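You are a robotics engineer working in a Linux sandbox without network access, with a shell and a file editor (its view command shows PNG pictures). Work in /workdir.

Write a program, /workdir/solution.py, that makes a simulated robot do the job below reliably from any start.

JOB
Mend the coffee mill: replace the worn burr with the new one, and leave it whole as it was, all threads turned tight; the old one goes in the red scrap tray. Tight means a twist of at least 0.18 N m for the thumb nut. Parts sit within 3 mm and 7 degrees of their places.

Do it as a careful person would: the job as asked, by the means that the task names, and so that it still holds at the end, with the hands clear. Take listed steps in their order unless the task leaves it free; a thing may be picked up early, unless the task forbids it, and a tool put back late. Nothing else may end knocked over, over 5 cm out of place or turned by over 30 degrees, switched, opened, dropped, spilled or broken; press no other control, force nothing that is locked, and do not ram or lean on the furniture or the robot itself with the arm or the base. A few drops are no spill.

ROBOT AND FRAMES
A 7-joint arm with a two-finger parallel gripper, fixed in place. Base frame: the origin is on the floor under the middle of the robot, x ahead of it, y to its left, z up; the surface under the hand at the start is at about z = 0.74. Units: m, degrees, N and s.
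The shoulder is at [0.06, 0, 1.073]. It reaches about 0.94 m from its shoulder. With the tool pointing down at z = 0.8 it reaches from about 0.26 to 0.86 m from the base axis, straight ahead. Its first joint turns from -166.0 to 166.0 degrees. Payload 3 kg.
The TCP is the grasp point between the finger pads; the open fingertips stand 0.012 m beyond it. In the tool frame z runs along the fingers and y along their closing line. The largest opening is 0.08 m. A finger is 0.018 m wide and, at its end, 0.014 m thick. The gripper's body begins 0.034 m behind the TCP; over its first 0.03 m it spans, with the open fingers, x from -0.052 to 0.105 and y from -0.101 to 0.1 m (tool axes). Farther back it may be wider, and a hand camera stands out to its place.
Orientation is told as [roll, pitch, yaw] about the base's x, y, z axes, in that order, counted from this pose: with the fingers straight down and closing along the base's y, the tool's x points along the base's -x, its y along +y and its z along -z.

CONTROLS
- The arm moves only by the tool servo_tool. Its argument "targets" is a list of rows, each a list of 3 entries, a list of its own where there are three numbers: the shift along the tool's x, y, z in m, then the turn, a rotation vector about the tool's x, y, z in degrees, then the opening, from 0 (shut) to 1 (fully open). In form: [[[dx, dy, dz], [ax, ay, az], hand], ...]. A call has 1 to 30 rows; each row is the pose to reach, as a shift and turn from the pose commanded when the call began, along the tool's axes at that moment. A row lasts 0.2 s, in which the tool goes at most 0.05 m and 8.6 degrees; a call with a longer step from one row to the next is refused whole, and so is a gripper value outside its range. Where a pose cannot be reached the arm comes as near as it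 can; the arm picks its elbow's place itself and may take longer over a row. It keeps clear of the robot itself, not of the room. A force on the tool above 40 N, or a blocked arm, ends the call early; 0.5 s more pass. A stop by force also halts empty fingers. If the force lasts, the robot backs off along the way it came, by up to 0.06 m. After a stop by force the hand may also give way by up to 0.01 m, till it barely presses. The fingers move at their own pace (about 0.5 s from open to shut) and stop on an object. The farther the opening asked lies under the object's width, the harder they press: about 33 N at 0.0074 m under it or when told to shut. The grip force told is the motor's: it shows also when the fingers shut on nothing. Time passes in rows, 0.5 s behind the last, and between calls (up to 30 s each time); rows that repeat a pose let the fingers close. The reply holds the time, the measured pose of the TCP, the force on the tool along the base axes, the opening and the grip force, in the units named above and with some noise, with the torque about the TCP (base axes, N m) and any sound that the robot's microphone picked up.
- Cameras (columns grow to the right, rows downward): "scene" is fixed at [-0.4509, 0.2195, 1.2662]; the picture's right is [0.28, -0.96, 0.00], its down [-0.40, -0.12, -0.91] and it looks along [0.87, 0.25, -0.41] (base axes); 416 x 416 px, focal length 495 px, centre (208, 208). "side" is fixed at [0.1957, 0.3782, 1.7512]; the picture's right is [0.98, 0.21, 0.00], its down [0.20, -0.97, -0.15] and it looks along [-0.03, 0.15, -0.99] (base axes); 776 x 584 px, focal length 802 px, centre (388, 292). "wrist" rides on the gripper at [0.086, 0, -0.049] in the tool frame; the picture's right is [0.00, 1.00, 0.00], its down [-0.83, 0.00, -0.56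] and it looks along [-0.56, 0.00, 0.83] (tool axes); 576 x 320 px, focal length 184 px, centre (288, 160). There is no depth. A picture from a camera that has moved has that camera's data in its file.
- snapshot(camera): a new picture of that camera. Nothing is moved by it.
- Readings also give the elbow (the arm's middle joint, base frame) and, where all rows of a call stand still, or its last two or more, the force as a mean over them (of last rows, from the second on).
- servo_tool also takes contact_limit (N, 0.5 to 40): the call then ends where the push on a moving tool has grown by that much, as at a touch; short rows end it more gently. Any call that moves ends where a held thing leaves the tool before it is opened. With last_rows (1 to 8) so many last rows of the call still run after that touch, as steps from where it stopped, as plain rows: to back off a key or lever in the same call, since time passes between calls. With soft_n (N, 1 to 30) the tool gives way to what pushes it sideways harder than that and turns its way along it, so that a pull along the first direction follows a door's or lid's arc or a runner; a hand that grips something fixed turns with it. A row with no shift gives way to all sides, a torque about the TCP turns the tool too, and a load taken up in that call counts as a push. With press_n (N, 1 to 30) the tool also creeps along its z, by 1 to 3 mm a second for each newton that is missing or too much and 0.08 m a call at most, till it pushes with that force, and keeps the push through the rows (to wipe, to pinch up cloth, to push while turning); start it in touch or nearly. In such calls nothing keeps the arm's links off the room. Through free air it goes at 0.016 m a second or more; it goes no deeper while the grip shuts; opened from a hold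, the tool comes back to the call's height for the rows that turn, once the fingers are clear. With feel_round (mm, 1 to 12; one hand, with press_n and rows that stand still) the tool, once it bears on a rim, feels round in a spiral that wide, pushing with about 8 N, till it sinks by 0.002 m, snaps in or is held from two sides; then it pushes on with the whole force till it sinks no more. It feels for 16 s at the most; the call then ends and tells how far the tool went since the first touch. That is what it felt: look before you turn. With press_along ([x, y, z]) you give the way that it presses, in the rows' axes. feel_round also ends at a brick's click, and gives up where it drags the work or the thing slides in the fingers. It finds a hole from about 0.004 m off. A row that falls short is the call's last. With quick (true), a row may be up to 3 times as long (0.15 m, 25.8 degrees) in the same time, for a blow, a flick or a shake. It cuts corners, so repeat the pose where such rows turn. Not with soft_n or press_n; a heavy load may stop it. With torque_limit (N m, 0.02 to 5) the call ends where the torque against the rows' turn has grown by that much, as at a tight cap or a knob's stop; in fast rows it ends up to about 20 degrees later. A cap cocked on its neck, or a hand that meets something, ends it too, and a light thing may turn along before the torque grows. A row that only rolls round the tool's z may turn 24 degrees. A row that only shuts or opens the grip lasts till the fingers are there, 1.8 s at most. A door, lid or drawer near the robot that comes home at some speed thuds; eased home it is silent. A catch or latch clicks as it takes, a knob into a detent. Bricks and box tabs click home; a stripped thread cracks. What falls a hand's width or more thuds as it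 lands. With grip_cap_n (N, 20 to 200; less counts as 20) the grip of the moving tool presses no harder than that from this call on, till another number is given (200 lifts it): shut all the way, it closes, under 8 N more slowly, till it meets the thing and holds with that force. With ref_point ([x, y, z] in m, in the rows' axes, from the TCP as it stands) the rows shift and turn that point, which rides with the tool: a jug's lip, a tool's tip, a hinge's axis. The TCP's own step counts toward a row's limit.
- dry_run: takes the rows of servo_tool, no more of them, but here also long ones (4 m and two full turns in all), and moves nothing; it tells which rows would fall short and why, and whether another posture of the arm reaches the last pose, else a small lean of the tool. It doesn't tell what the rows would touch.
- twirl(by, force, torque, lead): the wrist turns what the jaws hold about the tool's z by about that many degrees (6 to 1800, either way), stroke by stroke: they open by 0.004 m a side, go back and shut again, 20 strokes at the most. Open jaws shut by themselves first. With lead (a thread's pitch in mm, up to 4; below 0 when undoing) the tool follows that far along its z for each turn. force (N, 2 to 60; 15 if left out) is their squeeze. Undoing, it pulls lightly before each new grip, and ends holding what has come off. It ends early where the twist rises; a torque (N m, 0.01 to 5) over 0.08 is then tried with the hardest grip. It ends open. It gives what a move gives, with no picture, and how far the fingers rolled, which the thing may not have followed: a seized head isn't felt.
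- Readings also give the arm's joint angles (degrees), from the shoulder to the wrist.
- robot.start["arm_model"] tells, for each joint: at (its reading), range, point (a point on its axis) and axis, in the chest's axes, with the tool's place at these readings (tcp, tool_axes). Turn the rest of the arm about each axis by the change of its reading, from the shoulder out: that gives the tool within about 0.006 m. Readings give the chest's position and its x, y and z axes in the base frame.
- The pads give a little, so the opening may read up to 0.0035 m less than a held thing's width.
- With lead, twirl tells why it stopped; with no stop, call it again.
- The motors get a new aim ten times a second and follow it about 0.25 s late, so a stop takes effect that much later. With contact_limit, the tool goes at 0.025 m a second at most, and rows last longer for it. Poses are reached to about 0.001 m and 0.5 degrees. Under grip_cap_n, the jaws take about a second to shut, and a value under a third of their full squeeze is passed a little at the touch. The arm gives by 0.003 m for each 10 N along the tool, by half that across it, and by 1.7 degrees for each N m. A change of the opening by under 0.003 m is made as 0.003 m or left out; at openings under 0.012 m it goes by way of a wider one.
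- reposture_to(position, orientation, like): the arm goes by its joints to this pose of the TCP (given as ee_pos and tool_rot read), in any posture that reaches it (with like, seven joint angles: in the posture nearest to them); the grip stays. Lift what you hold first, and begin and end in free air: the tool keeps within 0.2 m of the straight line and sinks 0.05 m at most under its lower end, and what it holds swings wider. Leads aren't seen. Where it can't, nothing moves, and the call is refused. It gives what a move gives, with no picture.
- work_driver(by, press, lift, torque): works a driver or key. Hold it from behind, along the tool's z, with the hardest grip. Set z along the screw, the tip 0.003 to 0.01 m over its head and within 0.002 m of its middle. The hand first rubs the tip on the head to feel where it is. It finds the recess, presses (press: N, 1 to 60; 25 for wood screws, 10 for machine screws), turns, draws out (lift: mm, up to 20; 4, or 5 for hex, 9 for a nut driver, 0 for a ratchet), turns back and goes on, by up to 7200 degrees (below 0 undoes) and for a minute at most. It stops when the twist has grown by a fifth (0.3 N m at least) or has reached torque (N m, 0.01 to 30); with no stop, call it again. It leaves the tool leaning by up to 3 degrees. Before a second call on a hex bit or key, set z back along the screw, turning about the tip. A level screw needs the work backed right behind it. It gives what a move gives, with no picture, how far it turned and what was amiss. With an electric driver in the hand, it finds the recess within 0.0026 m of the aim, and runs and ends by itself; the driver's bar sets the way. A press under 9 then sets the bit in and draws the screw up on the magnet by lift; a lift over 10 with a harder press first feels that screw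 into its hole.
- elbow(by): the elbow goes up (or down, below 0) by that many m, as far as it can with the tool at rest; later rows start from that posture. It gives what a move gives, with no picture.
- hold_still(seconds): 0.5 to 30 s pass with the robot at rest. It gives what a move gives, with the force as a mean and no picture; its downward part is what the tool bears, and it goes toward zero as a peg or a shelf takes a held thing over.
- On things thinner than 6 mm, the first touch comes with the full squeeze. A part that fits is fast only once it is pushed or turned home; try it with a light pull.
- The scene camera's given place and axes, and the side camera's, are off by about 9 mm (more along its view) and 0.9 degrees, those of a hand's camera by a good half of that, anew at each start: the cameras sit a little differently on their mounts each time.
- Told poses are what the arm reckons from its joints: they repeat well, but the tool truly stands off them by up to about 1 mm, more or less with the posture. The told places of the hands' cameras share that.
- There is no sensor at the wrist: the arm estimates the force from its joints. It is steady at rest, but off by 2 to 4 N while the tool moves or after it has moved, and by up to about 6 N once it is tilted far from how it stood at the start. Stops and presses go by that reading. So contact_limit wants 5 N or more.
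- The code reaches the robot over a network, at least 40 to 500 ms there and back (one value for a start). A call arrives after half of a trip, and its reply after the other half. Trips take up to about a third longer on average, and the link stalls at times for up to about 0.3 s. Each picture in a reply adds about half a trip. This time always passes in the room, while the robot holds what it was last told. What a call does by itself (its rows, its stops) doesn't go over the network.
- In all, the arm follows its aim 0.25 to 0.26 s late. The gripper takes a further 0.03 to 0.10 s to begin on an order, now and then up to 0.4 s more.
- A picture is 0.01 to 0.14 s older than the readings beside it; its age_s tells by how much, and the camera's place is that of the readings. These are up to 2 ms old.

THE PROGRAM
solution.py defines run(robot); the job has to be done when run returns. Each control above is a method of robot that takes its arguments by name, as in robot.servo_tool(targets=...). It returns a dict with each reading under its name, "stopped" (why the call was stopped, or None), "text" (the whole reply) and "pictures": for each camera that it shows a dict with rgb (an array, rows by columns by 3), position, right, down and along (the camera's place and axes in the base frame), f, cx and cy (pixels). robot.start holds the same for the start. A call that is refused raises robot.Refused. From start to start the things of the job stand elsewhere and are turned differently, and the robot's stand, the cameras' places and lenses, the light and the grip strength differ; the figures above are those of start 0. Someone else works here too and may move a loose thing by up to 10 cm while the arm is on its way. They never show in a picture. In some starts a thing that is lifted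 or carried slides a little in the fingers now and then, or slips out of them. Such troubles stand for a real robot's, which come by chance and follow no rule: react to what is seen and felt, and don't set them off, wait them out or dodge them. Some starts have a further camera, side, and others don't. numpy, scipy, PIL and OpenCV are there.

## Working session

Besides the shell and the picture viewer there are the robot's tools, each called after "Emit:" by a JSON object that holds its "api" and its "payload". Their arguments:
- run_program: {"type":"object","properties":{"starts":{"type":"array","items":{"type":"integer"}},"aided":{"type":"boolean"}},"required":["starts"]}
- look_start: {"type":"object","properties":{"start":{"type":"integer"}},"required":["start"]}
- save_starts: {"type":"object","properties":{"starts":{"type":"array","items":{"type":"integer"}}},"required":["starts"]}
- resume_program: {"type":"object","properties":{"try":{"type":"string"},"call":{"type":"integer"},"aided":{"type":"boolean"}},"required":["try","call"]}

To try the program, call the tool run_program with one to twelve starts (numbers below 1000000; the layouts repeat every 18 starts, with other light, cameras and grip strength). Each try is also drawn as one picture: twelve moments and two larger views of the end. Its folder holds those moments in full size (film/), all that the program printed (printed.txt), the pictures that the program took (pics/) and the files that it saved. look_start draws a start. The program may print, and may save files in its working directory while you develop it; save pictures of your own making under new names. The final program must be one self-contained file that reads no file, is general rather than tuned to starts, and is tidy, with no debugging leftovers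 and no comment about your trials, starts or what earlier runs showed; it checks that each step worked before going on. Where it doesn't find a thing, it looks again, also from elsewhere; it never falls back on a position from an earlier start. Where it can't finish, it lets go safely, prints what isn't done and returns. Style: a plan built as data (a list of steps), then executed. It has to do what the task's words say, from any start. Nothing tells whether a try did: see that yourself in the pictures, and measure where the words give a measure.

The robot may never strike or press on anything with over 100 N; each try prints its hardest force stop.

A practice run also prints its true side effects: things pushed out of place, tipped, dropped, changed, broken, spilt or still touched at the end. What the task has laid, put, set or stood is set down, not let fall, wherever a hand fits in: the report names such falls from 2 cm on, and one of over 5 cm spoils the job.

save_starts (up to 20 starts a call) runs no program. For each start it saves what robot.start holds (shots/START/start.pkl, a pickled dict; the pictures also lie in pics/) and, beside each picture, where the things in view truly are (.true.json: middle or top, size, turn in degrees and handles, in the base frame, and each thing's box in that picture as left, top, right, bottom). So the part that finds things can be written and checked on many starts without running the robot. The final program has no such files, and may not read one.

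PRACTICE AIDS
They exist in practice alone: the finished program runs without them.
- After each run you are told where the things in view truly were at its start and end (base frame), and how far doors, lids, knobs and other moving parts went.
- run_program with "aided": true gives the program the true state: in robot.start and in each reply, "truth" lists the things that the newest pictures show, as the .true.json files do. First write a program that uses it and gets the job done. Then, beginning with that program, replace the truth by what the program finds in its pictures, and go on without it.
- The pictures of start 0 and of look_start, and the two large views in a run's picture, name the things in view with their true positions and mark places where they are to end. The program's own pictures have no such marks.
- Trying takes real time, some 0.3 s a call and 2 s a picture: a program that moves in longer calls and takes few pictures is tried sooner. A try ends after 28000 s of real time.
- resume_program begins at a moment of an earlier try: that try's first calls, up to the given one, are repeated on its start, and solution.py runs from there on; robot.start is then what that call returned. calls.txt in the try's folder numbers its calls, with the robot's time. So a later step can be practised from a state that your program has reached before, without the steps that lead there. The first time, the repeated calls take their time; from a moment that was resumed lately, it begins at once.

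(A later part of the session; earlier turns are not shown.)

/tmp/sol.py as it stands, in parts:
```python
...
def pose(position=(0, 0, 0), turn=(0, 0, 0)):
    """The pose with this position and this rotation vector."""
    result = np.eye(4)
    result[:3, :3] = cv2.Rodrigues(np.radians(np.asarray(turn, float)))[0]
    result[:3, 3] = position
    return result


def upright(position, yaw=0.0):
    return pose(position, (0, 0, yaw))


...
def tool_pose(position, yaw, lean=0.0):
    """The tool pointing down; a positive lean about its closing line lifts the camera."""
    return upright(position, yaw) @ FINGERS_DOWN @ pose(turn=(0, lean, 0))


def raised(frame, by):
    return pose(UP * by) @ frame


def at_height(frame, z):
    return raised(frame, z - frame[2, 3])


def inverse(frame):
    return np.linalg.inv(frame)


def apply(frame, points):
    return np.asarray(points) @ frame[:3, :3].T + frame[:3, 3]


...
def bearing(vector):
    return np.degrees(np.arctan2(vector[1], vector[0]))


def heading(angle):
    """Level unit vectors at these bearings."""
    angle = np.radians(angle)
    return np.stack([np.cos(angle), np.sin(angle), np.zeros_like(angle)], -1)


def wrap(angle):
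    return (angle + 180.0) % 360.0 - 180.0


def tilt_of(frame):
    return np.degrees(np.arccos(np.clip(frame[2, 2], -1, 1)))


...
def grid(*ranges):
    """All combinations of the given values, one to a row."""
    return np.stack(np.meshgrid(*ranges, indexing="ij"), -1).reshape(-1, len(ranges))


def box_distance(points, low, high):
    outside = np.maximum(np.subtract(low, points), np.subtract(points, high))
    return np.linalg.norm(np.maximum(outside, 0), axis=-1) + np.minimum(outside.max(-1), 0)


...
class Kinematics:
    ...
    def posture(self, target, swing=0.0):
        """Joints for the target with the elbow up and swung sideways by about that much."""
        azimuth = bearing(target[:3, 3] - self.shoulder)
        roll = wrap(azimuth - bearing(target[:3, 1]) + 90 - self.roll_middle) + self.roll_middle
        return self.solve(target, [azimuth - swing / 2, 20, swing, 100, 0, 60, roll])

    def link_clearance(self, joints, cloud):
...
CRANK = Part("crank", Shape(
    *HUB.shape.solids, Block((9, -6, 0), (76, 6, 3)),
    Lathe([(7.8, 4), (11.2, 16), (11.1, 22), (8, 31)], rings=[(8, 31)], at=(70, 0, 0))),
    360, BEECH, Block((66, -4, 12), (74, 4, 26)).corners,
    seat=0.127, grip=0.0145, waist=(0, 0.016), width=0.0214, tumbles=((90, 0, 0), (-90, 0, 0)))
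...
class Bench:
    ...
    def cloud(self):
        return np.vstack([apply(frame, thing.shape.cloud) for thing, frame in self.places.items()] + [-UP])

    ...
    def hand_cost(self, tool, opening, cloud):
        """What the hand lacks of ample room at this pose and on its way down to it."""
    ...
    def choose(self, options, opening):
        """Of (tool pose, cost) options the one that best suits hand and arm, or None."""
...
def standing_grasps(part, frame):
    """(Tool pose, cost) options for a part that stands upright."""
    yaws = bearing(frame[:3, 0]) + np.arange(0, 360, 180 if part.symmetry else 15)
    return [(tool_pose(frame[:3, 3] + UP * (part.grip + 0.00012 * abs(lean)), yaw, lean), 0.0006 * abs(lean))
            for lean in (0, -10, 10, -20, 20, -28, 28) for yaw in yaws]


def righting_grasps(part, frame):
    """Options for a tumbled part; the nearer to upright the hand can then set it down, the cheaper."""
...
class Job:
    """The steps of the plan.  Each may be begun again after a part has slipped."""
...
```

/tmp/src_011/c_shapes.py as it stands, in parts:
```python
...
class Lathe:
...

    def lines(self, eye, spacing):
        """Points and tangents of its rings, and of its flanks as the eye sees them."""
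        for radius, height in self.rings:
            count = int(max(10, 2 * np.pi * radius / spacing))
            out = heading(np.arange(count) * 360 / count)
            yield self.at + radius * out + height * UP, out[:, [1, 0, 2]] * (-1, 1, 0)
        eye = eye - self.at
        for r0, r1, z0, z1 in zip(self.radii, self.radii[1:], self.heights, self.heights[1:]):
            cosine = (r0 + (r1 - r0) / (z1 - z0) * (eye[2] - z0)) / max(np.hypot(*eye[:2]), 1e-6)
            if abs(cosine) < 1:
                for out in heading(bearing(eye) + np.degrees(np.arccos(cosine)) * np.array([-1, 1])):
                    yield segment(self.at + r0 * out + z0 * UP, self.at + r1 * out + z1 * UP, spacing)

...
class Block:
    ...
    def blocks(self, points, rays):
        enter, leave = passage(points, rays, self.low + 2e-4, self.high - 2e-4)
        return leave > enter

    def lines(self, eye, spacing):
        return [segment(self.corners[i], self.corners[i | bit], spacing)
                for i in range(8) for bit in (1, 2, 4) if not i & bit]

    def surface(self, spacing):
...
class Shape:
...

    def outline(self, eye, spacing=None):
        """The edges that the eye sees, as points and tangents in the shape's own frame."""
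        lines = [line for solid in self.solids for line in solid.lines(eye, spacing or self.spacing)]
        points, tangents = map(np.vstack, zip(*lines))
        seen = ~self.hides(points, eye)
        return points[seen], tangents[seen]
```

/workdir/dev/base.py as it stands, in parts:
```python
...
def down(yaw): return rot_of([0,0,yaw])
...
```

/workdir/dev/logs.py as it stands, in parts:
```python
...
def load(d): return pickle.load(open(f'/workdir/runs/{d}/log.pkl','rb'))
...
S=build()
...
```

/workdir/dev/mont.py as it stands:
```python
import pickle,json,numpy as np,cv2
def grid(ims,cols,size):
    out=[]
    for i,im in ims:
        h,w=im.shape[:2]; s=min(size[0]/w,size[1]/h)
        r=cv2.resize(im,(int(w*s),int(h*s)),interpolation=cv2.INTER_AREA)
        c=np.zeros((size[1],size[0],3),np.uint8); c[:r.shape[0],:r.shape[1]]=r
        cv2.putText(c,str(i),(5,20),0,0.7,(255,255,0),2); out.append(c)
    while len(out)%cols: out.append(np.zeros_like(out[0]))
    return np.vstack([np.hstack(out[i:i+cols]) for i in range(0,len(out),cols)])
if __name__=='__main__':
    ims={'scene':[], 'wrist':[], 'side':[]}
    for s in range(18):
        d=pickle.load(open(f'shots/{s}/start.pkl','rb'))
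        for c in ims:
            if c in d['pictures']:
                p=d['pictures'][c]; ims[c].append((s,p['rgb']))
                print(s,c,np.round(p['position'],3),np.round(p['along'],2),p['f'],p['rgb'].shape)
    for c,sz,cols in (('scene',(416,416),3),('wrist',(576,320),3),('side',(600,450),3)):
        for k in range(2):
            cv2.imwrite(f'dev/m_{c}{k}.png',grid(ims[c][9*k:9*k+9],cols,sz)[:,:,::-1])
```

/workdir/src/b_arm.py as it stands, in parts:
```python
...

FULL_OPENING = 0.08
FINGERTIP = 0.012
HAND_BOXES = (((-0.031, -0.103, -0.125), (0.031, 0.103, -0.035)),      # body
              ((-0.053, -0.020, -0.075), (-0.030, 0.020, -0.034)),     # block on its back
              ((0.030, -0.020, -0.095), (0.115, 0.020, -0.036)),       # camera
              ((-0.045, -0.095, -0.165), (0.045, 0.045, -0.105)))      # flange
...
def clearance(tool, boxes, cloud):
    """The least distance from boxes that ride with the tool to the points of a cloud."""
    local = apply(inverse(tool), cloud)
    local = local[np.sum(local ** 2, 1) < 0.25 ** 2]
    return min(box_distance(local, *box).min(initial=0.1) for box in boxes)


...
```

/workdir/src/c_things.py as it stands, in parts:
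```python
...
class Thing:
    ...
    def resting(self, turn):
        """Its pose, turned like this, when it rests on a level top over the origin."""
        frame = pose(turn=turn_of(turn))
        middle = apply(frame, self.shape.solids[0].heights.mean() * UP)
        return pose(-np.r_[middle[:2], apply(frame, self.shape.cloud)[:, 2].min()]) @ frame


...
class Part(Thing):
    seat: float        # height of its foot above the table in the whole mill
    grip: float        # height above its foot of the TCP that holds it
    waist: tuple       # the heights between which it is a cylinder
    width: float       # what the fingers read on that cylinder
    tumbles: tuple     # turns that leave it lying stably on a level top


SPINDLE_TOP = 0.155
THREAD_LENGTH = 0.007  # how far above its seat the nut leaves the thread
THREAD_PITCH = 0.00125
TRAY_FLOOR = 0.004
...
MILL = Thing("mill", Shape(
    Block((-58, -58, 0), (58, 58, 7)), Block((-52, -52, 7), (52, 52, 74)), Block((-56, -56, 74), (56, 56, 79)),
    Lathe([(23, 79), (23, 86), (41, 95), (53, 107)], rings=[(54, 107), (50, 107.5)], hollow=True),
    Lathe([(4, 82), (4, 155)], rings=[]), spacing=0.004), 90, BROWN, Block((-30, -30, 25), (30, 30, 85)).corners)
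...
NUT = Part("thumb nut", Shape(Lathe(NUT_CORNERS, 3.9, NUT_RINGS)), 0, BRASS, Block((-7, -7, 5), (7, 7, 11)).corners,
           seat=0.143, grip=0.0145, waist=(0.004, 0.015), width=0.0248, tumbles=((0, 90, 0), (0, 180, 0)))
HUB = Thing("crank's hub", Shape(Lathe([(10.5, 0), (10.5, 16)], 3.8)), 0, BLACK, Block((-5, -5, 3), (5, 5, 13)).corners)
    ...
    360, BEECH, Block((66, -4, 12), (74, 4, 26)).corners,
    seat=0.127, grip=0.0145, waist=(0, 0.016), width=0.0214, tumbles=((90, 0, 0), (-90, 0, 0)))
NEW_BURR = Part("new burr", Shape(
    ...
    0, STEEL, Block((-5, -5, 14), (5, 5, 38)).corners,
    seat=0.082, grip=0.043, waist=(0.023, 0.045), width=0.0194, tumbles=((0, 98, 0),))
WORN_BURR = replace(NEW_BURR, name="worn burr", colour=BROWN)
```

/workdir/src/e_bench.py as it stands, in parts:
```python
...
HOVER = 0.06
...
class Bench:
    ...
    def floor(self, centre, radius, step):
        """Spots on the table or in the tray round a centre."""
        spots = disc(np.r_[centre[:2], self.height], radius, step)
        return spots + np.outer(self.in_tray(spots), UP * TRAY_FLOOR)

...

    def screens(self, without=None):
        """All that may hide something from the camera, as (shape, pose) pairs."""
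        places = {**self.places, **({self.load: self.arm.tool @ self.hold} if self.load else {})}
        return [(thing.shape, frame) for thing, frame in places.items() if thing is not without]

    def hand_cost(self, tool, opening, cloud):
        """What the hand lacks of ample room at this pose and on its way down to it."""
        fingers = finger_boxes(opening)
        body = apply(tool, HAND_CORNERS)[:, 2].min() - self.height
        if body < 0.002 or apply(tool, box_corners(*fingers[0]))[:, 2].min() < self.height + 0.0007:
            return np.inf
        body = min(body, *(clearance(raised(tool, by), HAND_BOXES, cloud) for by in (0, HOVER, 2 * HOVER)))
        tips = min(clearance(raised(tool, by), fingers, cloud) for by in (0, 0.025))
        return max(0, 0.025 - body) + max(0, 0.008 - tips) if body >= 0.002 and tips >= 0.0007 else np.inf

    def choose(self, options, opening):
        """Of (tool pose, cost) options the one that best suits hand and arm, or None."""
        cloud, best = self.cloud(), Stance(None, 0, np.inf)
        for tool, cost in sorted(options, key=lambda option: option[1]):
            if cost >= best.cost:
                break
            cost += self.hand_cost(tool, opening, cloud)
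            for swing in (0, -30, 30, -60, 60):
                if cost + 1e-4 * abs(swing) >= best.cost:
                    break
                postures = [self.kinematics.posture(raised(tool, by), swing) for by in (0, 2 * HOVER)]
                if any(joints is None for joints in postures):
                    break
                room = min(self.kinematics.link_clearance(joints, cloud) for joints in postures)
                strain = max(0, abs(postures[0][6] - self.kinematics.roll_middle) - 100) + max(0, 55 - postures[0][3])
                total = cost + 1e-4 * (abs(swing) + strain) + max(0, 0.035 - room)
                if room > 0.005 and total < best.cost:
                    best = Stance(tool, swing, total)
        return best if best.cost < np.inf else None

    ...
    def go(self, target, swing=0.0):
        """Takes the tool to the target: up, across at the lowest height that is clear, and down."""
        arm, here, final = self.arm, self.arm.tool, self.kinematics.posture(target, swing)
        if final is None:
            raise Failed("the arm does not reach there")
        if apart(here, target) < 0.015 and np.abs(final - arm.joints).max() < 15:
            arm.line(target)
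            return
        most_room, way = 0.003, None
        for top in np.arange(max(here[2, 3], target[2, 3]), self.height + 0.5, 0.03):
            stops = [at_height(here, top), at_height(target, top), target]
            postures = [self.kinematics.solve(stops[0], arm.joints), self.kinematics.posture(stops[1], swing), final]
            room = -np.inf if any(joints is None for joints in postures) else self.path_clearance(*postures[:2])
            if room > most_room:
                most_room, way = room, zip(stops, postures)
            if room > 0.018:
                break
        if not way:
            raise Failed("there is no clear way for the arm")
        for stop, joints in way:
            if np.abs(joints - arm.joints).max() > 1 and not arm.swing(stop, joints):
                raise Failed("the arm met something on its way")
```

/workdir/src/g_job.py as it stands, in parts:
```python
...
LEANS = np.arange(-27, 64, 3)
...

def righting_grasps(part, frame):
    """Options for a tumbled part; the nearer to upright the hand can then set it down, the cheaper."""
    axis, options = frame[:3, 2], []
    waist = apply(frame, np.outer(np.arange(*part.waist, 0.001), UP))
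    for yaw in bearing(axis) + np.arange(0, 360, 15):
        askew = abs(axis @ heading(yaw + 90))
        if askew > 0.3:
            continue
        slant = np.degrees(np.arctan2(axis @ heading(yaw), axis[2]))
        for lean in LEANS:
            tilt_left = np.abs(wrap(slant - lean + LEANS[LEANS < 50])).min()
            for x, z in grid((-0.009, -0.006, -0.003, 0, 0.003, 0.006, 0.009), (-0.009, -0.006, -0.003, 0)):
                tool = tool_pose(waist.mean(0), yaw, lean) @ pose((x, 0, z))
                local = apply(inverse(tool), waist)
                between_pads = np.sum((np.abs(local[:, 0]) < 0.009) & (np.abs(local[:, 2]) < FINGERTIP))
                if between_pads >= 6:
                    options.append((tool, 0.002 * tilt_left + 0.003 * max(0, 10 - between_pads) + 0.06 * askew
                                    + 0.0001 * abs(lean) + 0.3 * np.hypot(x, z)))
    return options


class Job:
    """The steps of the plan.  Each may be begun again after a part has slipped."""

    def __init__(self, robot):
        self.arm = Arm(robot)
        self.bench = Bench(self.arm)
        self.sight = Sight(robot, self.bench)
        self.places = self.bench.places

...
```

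View /workdir/start0/pics/000_side.png

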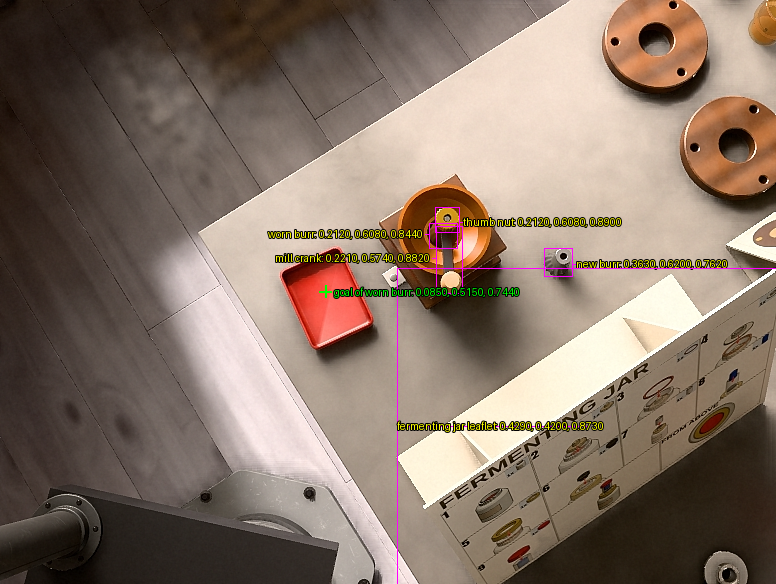

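```bash
cd /workdir; cat > dev/scene.py <<'EOF'
from logs import *
cal=pickle.load(open('/workdir/dev/cal.pkl','rb'))
class R:
    class Refused(Exception): pass
    def __init__(s,start): s.start=start
def job_of(s,crank=True):
    mount,mill,T=cal[s]
    job=S.Job(R(pickle.load(open(f'/workdir/shots/{s}/start.pkl','rb'))))
    P=job.places; P[S.MILL]=mill
    job.bench.seats={p:S.raised(mill,p.seat) for p in (S.NUT,S.CRANK,S.WORN_BURR,S.NEW_BURR)}
    job.bench.seats[S.CRANK]=S.upright(job.bench.seats[S.CRANK][:3,3],T['mill crank']['yaw'])
    P[S.WORN_BURR]=job.bench.seats[S.WORN_BURR]
    if crank: P[S.CRANK]=job.bench.seats[S.CRANK]
    P[S.TRAY]=S.upright((*T['scrap']['top'][:2],.74),T['scrap']['yaw'])
    lf=T['fermenting jar leaflet']; P[S.LEAFLET]=S.upright((*lf['centre'][:2],.74),lf['yaw']-90)
    return job
EOF
cat > dev/t22.py <<'EOF'
from scene import *
import time
job=job_of(4); b=job.bench
f=job.places[S.NUT]=S.upright((0.3241,0.5848,0.74)); cloud=b.cloud()
print(b.places[S.MILL][:3,3], S.bearing(b.places[S.CRANK][:3,0]))
res=[]
for tool,c in S.standing_grasps(S.NUT,f):
    h=b.hand_cost(tool,.047,cloud)
    if h<np.inf:
        q=[b.kinematics.posture(S.raised(tool,by),0) for by in (0,.12)]
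        res.append((round(S.bearing(tool[:3,1])),round(np.degrees(np.arcsin(tool[2,0]))),round(h,3),[None if x is None else round(b.kinematics.link_clearance(x,cloud),3) for x in q]))
print(res)
t=time.time(); st=b.choose(S.righting_grasps(S.NUT,f),.047); print(st and (st.cost,st.swing,np.degrees(np.arcsin(st.tool[2,0]))),time.time()-t)
job=job_of(5,False); b=job.bench
f=job.places[S.CRANK]=S.upright((0.4848,-0.4993,0.7515),-30)@S.pose(turn=(90,0,0)); print(S.apply(f,(S.CRANK.shape.cloud.min(0)+S.CRANK.shape.cloud.max(0))/2))
f=job.places[S.CRANK]=S.upright((0.4848,-0.4993,0.7515),-30)@S.pose(turn=(-90,0,0)); print(S.apply(f,(S.CRANK.shape.cloud.min(0)+S.CRANK.shape.cloud.max(0))/2))
for play in (.022,.012,.008):
    t=time.time(); st=b.choose(S.righting_grasps(S.CRANK,f),.0214+play); print(play,st and (st.cost,st.swing,np.degrees(np.arcsin(st.tool[2,0]))),time.time()-t)
print(S.apply(S.inverse(b.places[S.TRAY]),S.apply(f,[(0,0,0),(0,0,.016),(.07,0,0),(.07,0,.031)])))
EOF
cd dev; python t22.py
```

```text
[0.38049116 0.49553131 0.74      ] 14.999999999999998
[(45, -10, np.float64(0.022), [None, None]), (15, -20, np.float64(0.019), [None, None]), (30, -20, np.float64(0.018), [None, None]), (45, -20, np.float64(0.014), [None, None]), (60, -20, np.float64(0.018), [None, None])]
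(np.float64(0.024547352716566655), 0, np.float64(41.99999999999999)) 76.10803389549255
[ 0.50769474 -0.53041614  0.7515    ]
[ 0.52319474 -0.50356936  0.7515    ]
0.022 None 25.57006001472473
0.012 None 33.24186182022095
0.008 None 31.20129704475403
[[ 0.03177283 -0.06216765  0.0115    ]
 [ 0.02630051 -0.04713257  0.0115    ]
 [ 0.09755132 -0.03822624  0.0115    ]
 [ 0.08694869 -0.00909577  0.0115    ]]
```

```bash
cd /workdir; cp -r src /tmp/src_012; python - <<'EOF'
import re
def sub(fn, a, b, n=1):
    s=open(fn).read(); assert s.count(a)>=1, (fn,a); assert n==0 or s.count(a)==n, (fn,a,s.count(a)); open(fn,'w').write(s.replace(a,b))
# shapes: depth
sub('src/c_shapes.py','''    def lines(self, eye, spacing):
        """Points and tangents of its rings''','''    def depth(self, points):
        x, y, z = (points - self.at).T
        radius = np.hypot(x, y)
        return np.min([np.interp(z, self.heights, self.radii) - radius, radius - self.bore if self.bore else radius + 1,
                       z - self.heights[0], self.heights[-1] - z], 0) - self.hollow

    def lines(self, eye, spacing):
        """Points and tangents of its rings''')
sub('src/c_shapes.py','''        return leave > enter

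''','''        return leave > enter

    def depth(self, points):
        return -box_distance(points, self.low, self.high)

''')
sub('src/c_shapes.py','''    def outline(self, eye, spacing=None):''','''    def depth(self, frame, points):
        """How deep the deepest of the points lies in the shape at this pose; below zero if all are outside."""
        return max(solid.depth(apply(inverse(frame), points)).max() for solid in self.solids)

    def outline(self, eye, spacing=None):''')
# things
sub('src/c_things.py','''    waist: tuple       # the heights between which it is a cylinder
    width: float       # what the fingers read on that cylinder
''','''    waists: tuple      # its cylinders, as (distance from its axis, lowest height, greatest height)
    width: float       # what the fingers read on them
''')
sub('src/c_things.py','''    tumbles: tuple     # turns that leave it lying stably on a level top
''','''    tumbles: tuple     # turns that leave it lying stably on a level top

    def centre_lines(self, frame):
        """Points a millimetre apart along the axis of each cylinder."""
        return [apply(frame, grid([x], [0], np.arange(low, high, 0.001))) for x, low, high in self.waists]
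''')
sub('src/c_things.py','waist=(0.004, 0.015)','waists=((0, 0.004, 0.015),)')
sub('src/c_things.py','''waist=(0, 0.016), width=0.0214, tumbles=((90, 0, 0), (-90, 0, 0)))''','''waists=((0, 0, 0.016), (0.07, 0.013, 0.025)), width=0.0214,
    tumbles=((90, 0, 0), (-90, 0, 0), (0, 168, 0)))''')
sub('src/c_things.py','waist=(0.023, 0.045)','waists=((0, 0.023, 0.045),)')
# bench
sub('src/e_bench.py','''    def screens(self, without=None):''','''    def can_rest(self, part, frame):
        """Whether a lost part at this pose would touch something and sink into nothing."""
        points = apply(frame, part.shape.cloud)
        sunk = max(part.shape.depth(frame, self.cloud()), MILL.shape.depth(self.places[MILL], points),
                   self.height - points[:, 2].min())
        return -0.006 < sunk < 0.004

    def screens(self, without=None):''')
sub('src/e_bench.py','''        body = min(body, *(clearance(raised(tool, by), HAND_BOXES, cloud) for by in (0, HOVER, 2 * HOVER)))
        tips = min(clearance(raised(tool, by), fingers, cloud) for by in (0, 0.025))
        return max(0, 0.025 - body) + max(0, 0.008 - tips) if body >= 0.002 and tips >= 0.0007 else np.inf
''','''        near = cloud[np.linalg.norm(cloud - tool[:3, 3], axis=1) < 0.11]
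        tips = min(clearance(raised(tool, by), fingers, near) for by in (0, 0.02, 0.04))
        for by in (0, HOVER, 2 * HOVER):
            if tips < 0.0007 or (body := min(body, clearance(raised(tool, by), HAND_BOXES, cloud))) < 0.002:
                return np.inf
        return max(0, 0.025 - body) + max(0, 0.008 - tips)
''')
sub('src/e_bench.py','''                if any(joints is None for joints in postures):
                    break
''','''                if any(joints is None for joints in postures):
                    continue
''')
sub('src/e_bench.py','''            cost += self.hand_cost(tool, opening, cloud)
''','''            if np.linalg.norm(tool[:3, 3] - self.kinematics.shoulder) > REACH:
                continue
            cost += self.hand_cost(tool, opening, cloud)
''')
sub('src/b_arm.py','FULL_OPENING = 0.08\n','REACH = 0.95\nFULL_OPENING = 0.08\n')
sub('src/e_bench.py','''        """Takes the tool to the target: up, across at the lowest height that is clear, and down."""''','''        """Takes the tool to the target: up, across at the lowest height that is clear, and down.

        A load is kept low by going aslant.
        """''')
sub('src/e_bench.py','''        most_room, way = 0.003, None
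        for top in np.arange(max(here[2, 3], target[2, 3]), self.height + 0.5, 0.03):
            stops = [at_height(here, top), at_height(target, top), target]
''','''        most_room, way, heights = 0.003, None, (here[2, 3], target[2, 3])
        for level in np.arange(min(heights) if self.load else max(heights), self.height + 0.5, 0.02):
            stops = [at_height(end, max(end[2, 3], level)) for end in (here, target)] + [target]
''')
# job
s=open('src/g_job.py').read()
a=s.index('def righting_grasps'); b=s.index('class Job:')
s=s[:a]+'''def righting_grasps(part, frame):
    """Options for a part that lies anyhow; the nearer to upright the hand can then set it down, the cheaper."""
    axis, options = frame[:3, 2], []
    shifts = grid((-0.009, -0.006, -0.003, 0, 0.003, 0.006, 0.009), [0], (-0.009, -0.006, -0.003, 0))
    for yaw, lean in grid(bearing(axis) + np.arange(0, 360, 15), LEANS):
        askew = abs(axis @ heading(yaw + 90))
        slant = np.degrees(np.arctan2(axis @ heading(yaw), axis[2]))
        tilt_left = np.abs(wrap(slant - lean + LEANS[LEANS < 50])).min()
        for rank, line in enumerate(part.centre_lines(frame) if askew < 0.3 else []):
            tool = tool_pose(line.mean(0), yaw, lean)
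            for shift in shifts:
                x, _, z = np.abs(apply(inverse(tool), line) - shift).T
                between_pads = np.sum((x < 0.009) & (z < FINGERTIP))
                if between_pads >= 6:
                    options.append((tool @ pose(shift), 0.002 * tilt_left + 0.003 * max(0, 10 - between_pads)
                                    + 0.06 * askew + 0.0001 * abs(lean) + 0.3 * np.linalg.norm(shift) + 0.02 * rank))
    return options


'''+s[b:]
open('src/g_job.py','w').write(s)
EOF
cat > dev/t23.py <<'EOF'
from scene import *
import time
rng=np.random.default_rng(int(sys.argv[1]))
for k in range(int(sys.argv[2])):
    s=rng.choice(list(cal)); part=[S.NUT,S.CRANK,S.NEW_BURR][rng.integers(3)]
    job=job_of(s,part is S.NUT); b=job.bench; mill=b.places[S.MILL]
    while True:
        r=rng.uniform(.07,.17); a=rng.uniform(0,360); tum=((0,0,0),*part.tumbles)[rng.integers(1+len(part.tumbles))]
        spot=b.floor(mill[:3,3]+r*S.heading(a),0,1)[0]
        f=S.upright(spot,rng.uniform(0,360))@part.resting(S.pose(turn=tum))
        pts=S.apply(f,part.shape.cloud)
        if part.shape.depth(f,b.cloud())<0 and S.MILL.shape.depth(mill,pts)<0 and np.linalg.norm(spot[:2])<.83: break
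    b.places[part]=f; t=time.time(); stands=S.tilt_of(f)<1
    for g,play in ((S.standing_grasps,.022),)*int(stands)+((S.righting_grasps,.022),(S.righting_grasps,.009)):
        st=b.choose(g(part,f),part.width+play)
        if st: break
    m=np.abs(S.apply(S.inverse(mill),spot)[:2]).max()-.058
    tr=S.box_distance(S.apply(S.inverse(b.places[S.TRAY]),spot)[:2],(-.055,-.0425),(.055,.0425))
    print(s,part.name,tum,'wall %.3f tray %.3f reach %.2f'%(m,tr,np.linalg.norm(spot[:2])),(g.__name__[:5],play,'%.3f lean %.0f'%(st.cost,np.degrees(np.arcsin(st.tool[2,0])))) if st else 'NONE','%.0fs'%(time.time()-t),flush=True)
EOF
cd dev; (OMP_NUM_THREADS=1 timeout 560 python t23.py 1 40 > /tmp/a.txt &  OMP_NUM_THREADS=1 timeout 560 python t23.py 2 40 > /tmp/b.txt; wait); cat /tmp/a.txt /tmp/b.txt | sort -k1,1 | awk '{print}' | sed 's/thumb //; s/new //' | sort -t'w' -k2
```

```text
11 nut (0, 0, 0) wall 0.010 tray 0.119 reach 0.68 NONE 59s
9 nut (0, 90, 0) wall 0.022 tray 0.071 reach 0.75 ('right', 0.022, '0.215 lean -24') 15s
9 crank (-90, 0, 0) wall 0.027 tray 0.199 reach 0.59 ('right', 0.022, '0.078 lean -24') 5s
8 crank (0, 168, 0) wall 0.028 tray 0.184 reach 0.54 ('right', 0.022, '0.247 lean 63') 63s
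1 burr (0, 98, 0) wall 0.033 tray 0.029 reach 0.75 NONE 18s
11 nut (0, 90, 0) wall 0.035 tray 0.145 reach 0.72 NONE 20s
4 crank (0, 0, 0) wall 0.036 tray 0.130 reach 0.71 ('right', 0.022, '0.021 lean -0') 27s
6 crank (90, 0, 0) wall 0.037 tray 0.157 reach 0.62 ('right', 0.022, '0.074 lean -18') 4s
3 nut (0, 0, 0) wall 0.037 tray 0.169 reach 0.76 ('right', 0.022, '0.027 lean 45') 27s
2 nut (0, 0, 0) wall 0.039 tray 0.119 reach 0.53 ('stand', 0.022, '0.034 lean -20') 1s
5 burr (0, 98, 0) wall 0.043 tray 0.122 reach 0.70 ('right', 0.022, '0.225 lean 45') 12s
11 burr (0, 0, 0) wall 0.043 tray 0.161 reach 0.80 ('stand', 0.022, '0.029 lean -10') 4s
3 burr (0, 0, 0) wall 0.045 tray 0.037 reach 0.67 ('stand', 0.022, '0.018 lean -28') 2s
0 burr (0, 0, 0) wall 0.045 tray 0.159 reach 0.74 ('stand', 0.022, '0.027 lean -20') 3s
1 crank (0, 168, 0) wall 0.047 tray 0.078 reach 0.67 ('right', 0.022, '0.192 lean 63') 8s
3 crank (0, 0, 0) wall 0.048 tray 0.189 reach 0.79 ('right', 0.022, '0.021 lean -0') 27s
5 nut (0, 0, 0) wall 0.050 tray 0.123 reach 0.70 ('stand', 0.022, '0.024 lean -10') 1s
1 crank (0, 168, 0) wall 0.052 tray 0.114 reach 0.66 ('right', 0.022, '0.246 lean -27') 65s
4 nut (0, 90, 0) wall 0.053 tray 0.145 reach 0.53 ('right', 0.022, '0.061 lean 51') 1s
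1 burr (0, 98, 0) wall 0.054 tray 0.084 reach 0.66 ('right', 0.022, '0.230 lean 39') 17s
11 burr (0, 98, 0) wall 0.054 tray 0.163 reach 0.67 ('right', 0.022, '0.104 lean -6') 10s
8 burr (0, 98, 0) wall 0.056 tray 0.147 reach 0.74 ('right', 0.022, '0.199 lean -6') 14s
0 crank (0, 168, 0) wall 0.056 tray 0.241 reach 0.72 ('right', 0.022, '0.220 lean -24') 131s
3 nut (0, 0, 0) wall 0.057 tray 0.192 reach 0.78 ('stand', 0.022, '0.023 lean -10') 1s
6 nut (0, 180, 0) wall 0.061 tray 0.156 reach 0.59 ('right', 0.022, '0.245 lean -15') 4s
5 crank (0, 0, 0) wall 0.062 tray 0.206 reach 0.77 ('stand', 0.022, '0.012 lean -0') 0s
10 crank (0, 0, 0) wall 0.062 tray 0.254 reach 0.79 ('stand', 0.022, '0.026 lean -0') 0s
12 crank (0, 168, 0) wall 0.065 tray -0.003 reach 0.65 ('right', 0.022, '0.243 lean -27') 68s
8 nut (0, 90, 0) wall 0.066 tray 0.029 reach 0.50 ('right', 0.022, '0.101 lean -6') 6s
12 nut (0, 0, 0) wall 0.066 tray 0.227 reach 0.80 ('stand', 0.022, '0.008 lean -0') 1s
6 nut (0, 0, 0) wall 0.067 tray 0.130 reach 0.58 ('stand', 0.022, '0.006 lean -10') 0s
1 nut (0, 180, 0) wall 0.067 tray 0.166 reach 0.66 ('right', 0.022, '0.245 lean -15') 5s
11 nut (0, 0, 0) wall 0.067 tray 0.181 reach 0.81 ('stand', 0.022, '0.000 lean -0') 0s
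1 burr (0, 0, 0) wall 0.068 tray 0.143 reach 0.65 ('stand', 0.022, '0.008 lean -10') 1s
3 crank (0, 168, 0) wall 0.069 tray 0.020 reach 0.64 ('right', 0.022, '0.176 lean 63') 8s
9 crank (0, 168, 0) wall 0.070 tray 0.019 reach 0.76 ('right', 0.022, '0.232 lean -24') 47s
3 crank (-90, 0, 0) wall 0.070 tray 0.151 reach 0.65 ('right', 0.022, '0.069 lean -21') 3s
12 burr (0, 0, 0) wall 0.071 tray 0.210 reach 0.55 ('stand', 0.022, '0.001 lean -0') 0s
5 burr (0, 0, 0) wall 0.074 tray 0.021 reach 0.65 ('stand', 0.022, '0.001 lean -0') 0s
12 nut (0, 90, 0) wall 0.074 tray 0.130 reach 0.54 ('right', 0.022, '0.126 lean 9') 10s
1 nut (0, 90, 0) wall 0.074 tray 0.240 reach 0.78 ('right', 0.022, '0.146 lean 9') 15s
1 crank (0, 168, 0) wall 0.077 tray 0.027 reach 0.80 ('right', 0.022, '0.181 lean 63') 10s
5 crank (0, 168, 0) wall 0.078 tray 0.112 reach 0.67 ('right', 0.022, '0.174 lean 63') 8s
0 burr (0, 98, 0) wall 0.078 tray 0.242 reach 0.79 ('right', 0.022, '0.102 lean -3') 141s
0 nut (0, 0, 0) wall 0.079 tray 0.228 reach 0.68 ('stand', 0.022, '0.031 lean -0') 3s
0 burr (0, 98, 0) wall 0.079 tray 0.257 reach 0.75 ('right', 0.022, '0.079 lean -15') 28s
4 burr (0, 98, 0) wall 0.080 tray 0.217 reach 0.71 ('right', 0.022, '0.140 lean 15') 10s
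6 crank (-90, 0, 0) wall 0.086 tray 0.198 reach 0.83 ('right', 0.022, '0.151 lean -0') 23s
4 burr (0, 98, 0) wall 0.086 tray 0.204 reach 0.63 ('right', 0.022, '0.081 lean 45') 3s
2 crank (0, 0, 0) wall 0.091 tray 0.070 reach 0.47 ('right', 0.022, '0.003 lean -0') 11s
6 nut (0, 90, 0) wall 0.097 tray 0.009 reach 0.63 ('right', 0.022, '0.064 lean -18') 2s
12 nut (0, 180, 0) wall 0.099 tray 0.198 reach 0.83 ('right', 0.022, '0.292 lean -6') 21s
8 nut (0, 90, 0) wall 0.101 tray 0.136 reach 0.46 ('right', 0.022, '0.058 lean 48') 2s
5 crank (0, 168, 0) wall 0.106 tray 0.254 reach 0.83 ('right', 0.022, '0.174 lean 63') 7s
5 burr (0, 0, 0) wall 0.108 tray 0.028 reach 0.75 ('stand', 0.022, '0.000 lean -0') 0s
11 nut (0, 0, 0) wall 0.109 tray 0.049 reach 0.55 ('stand', 0.022, '0.000 lean -0') 0s
```

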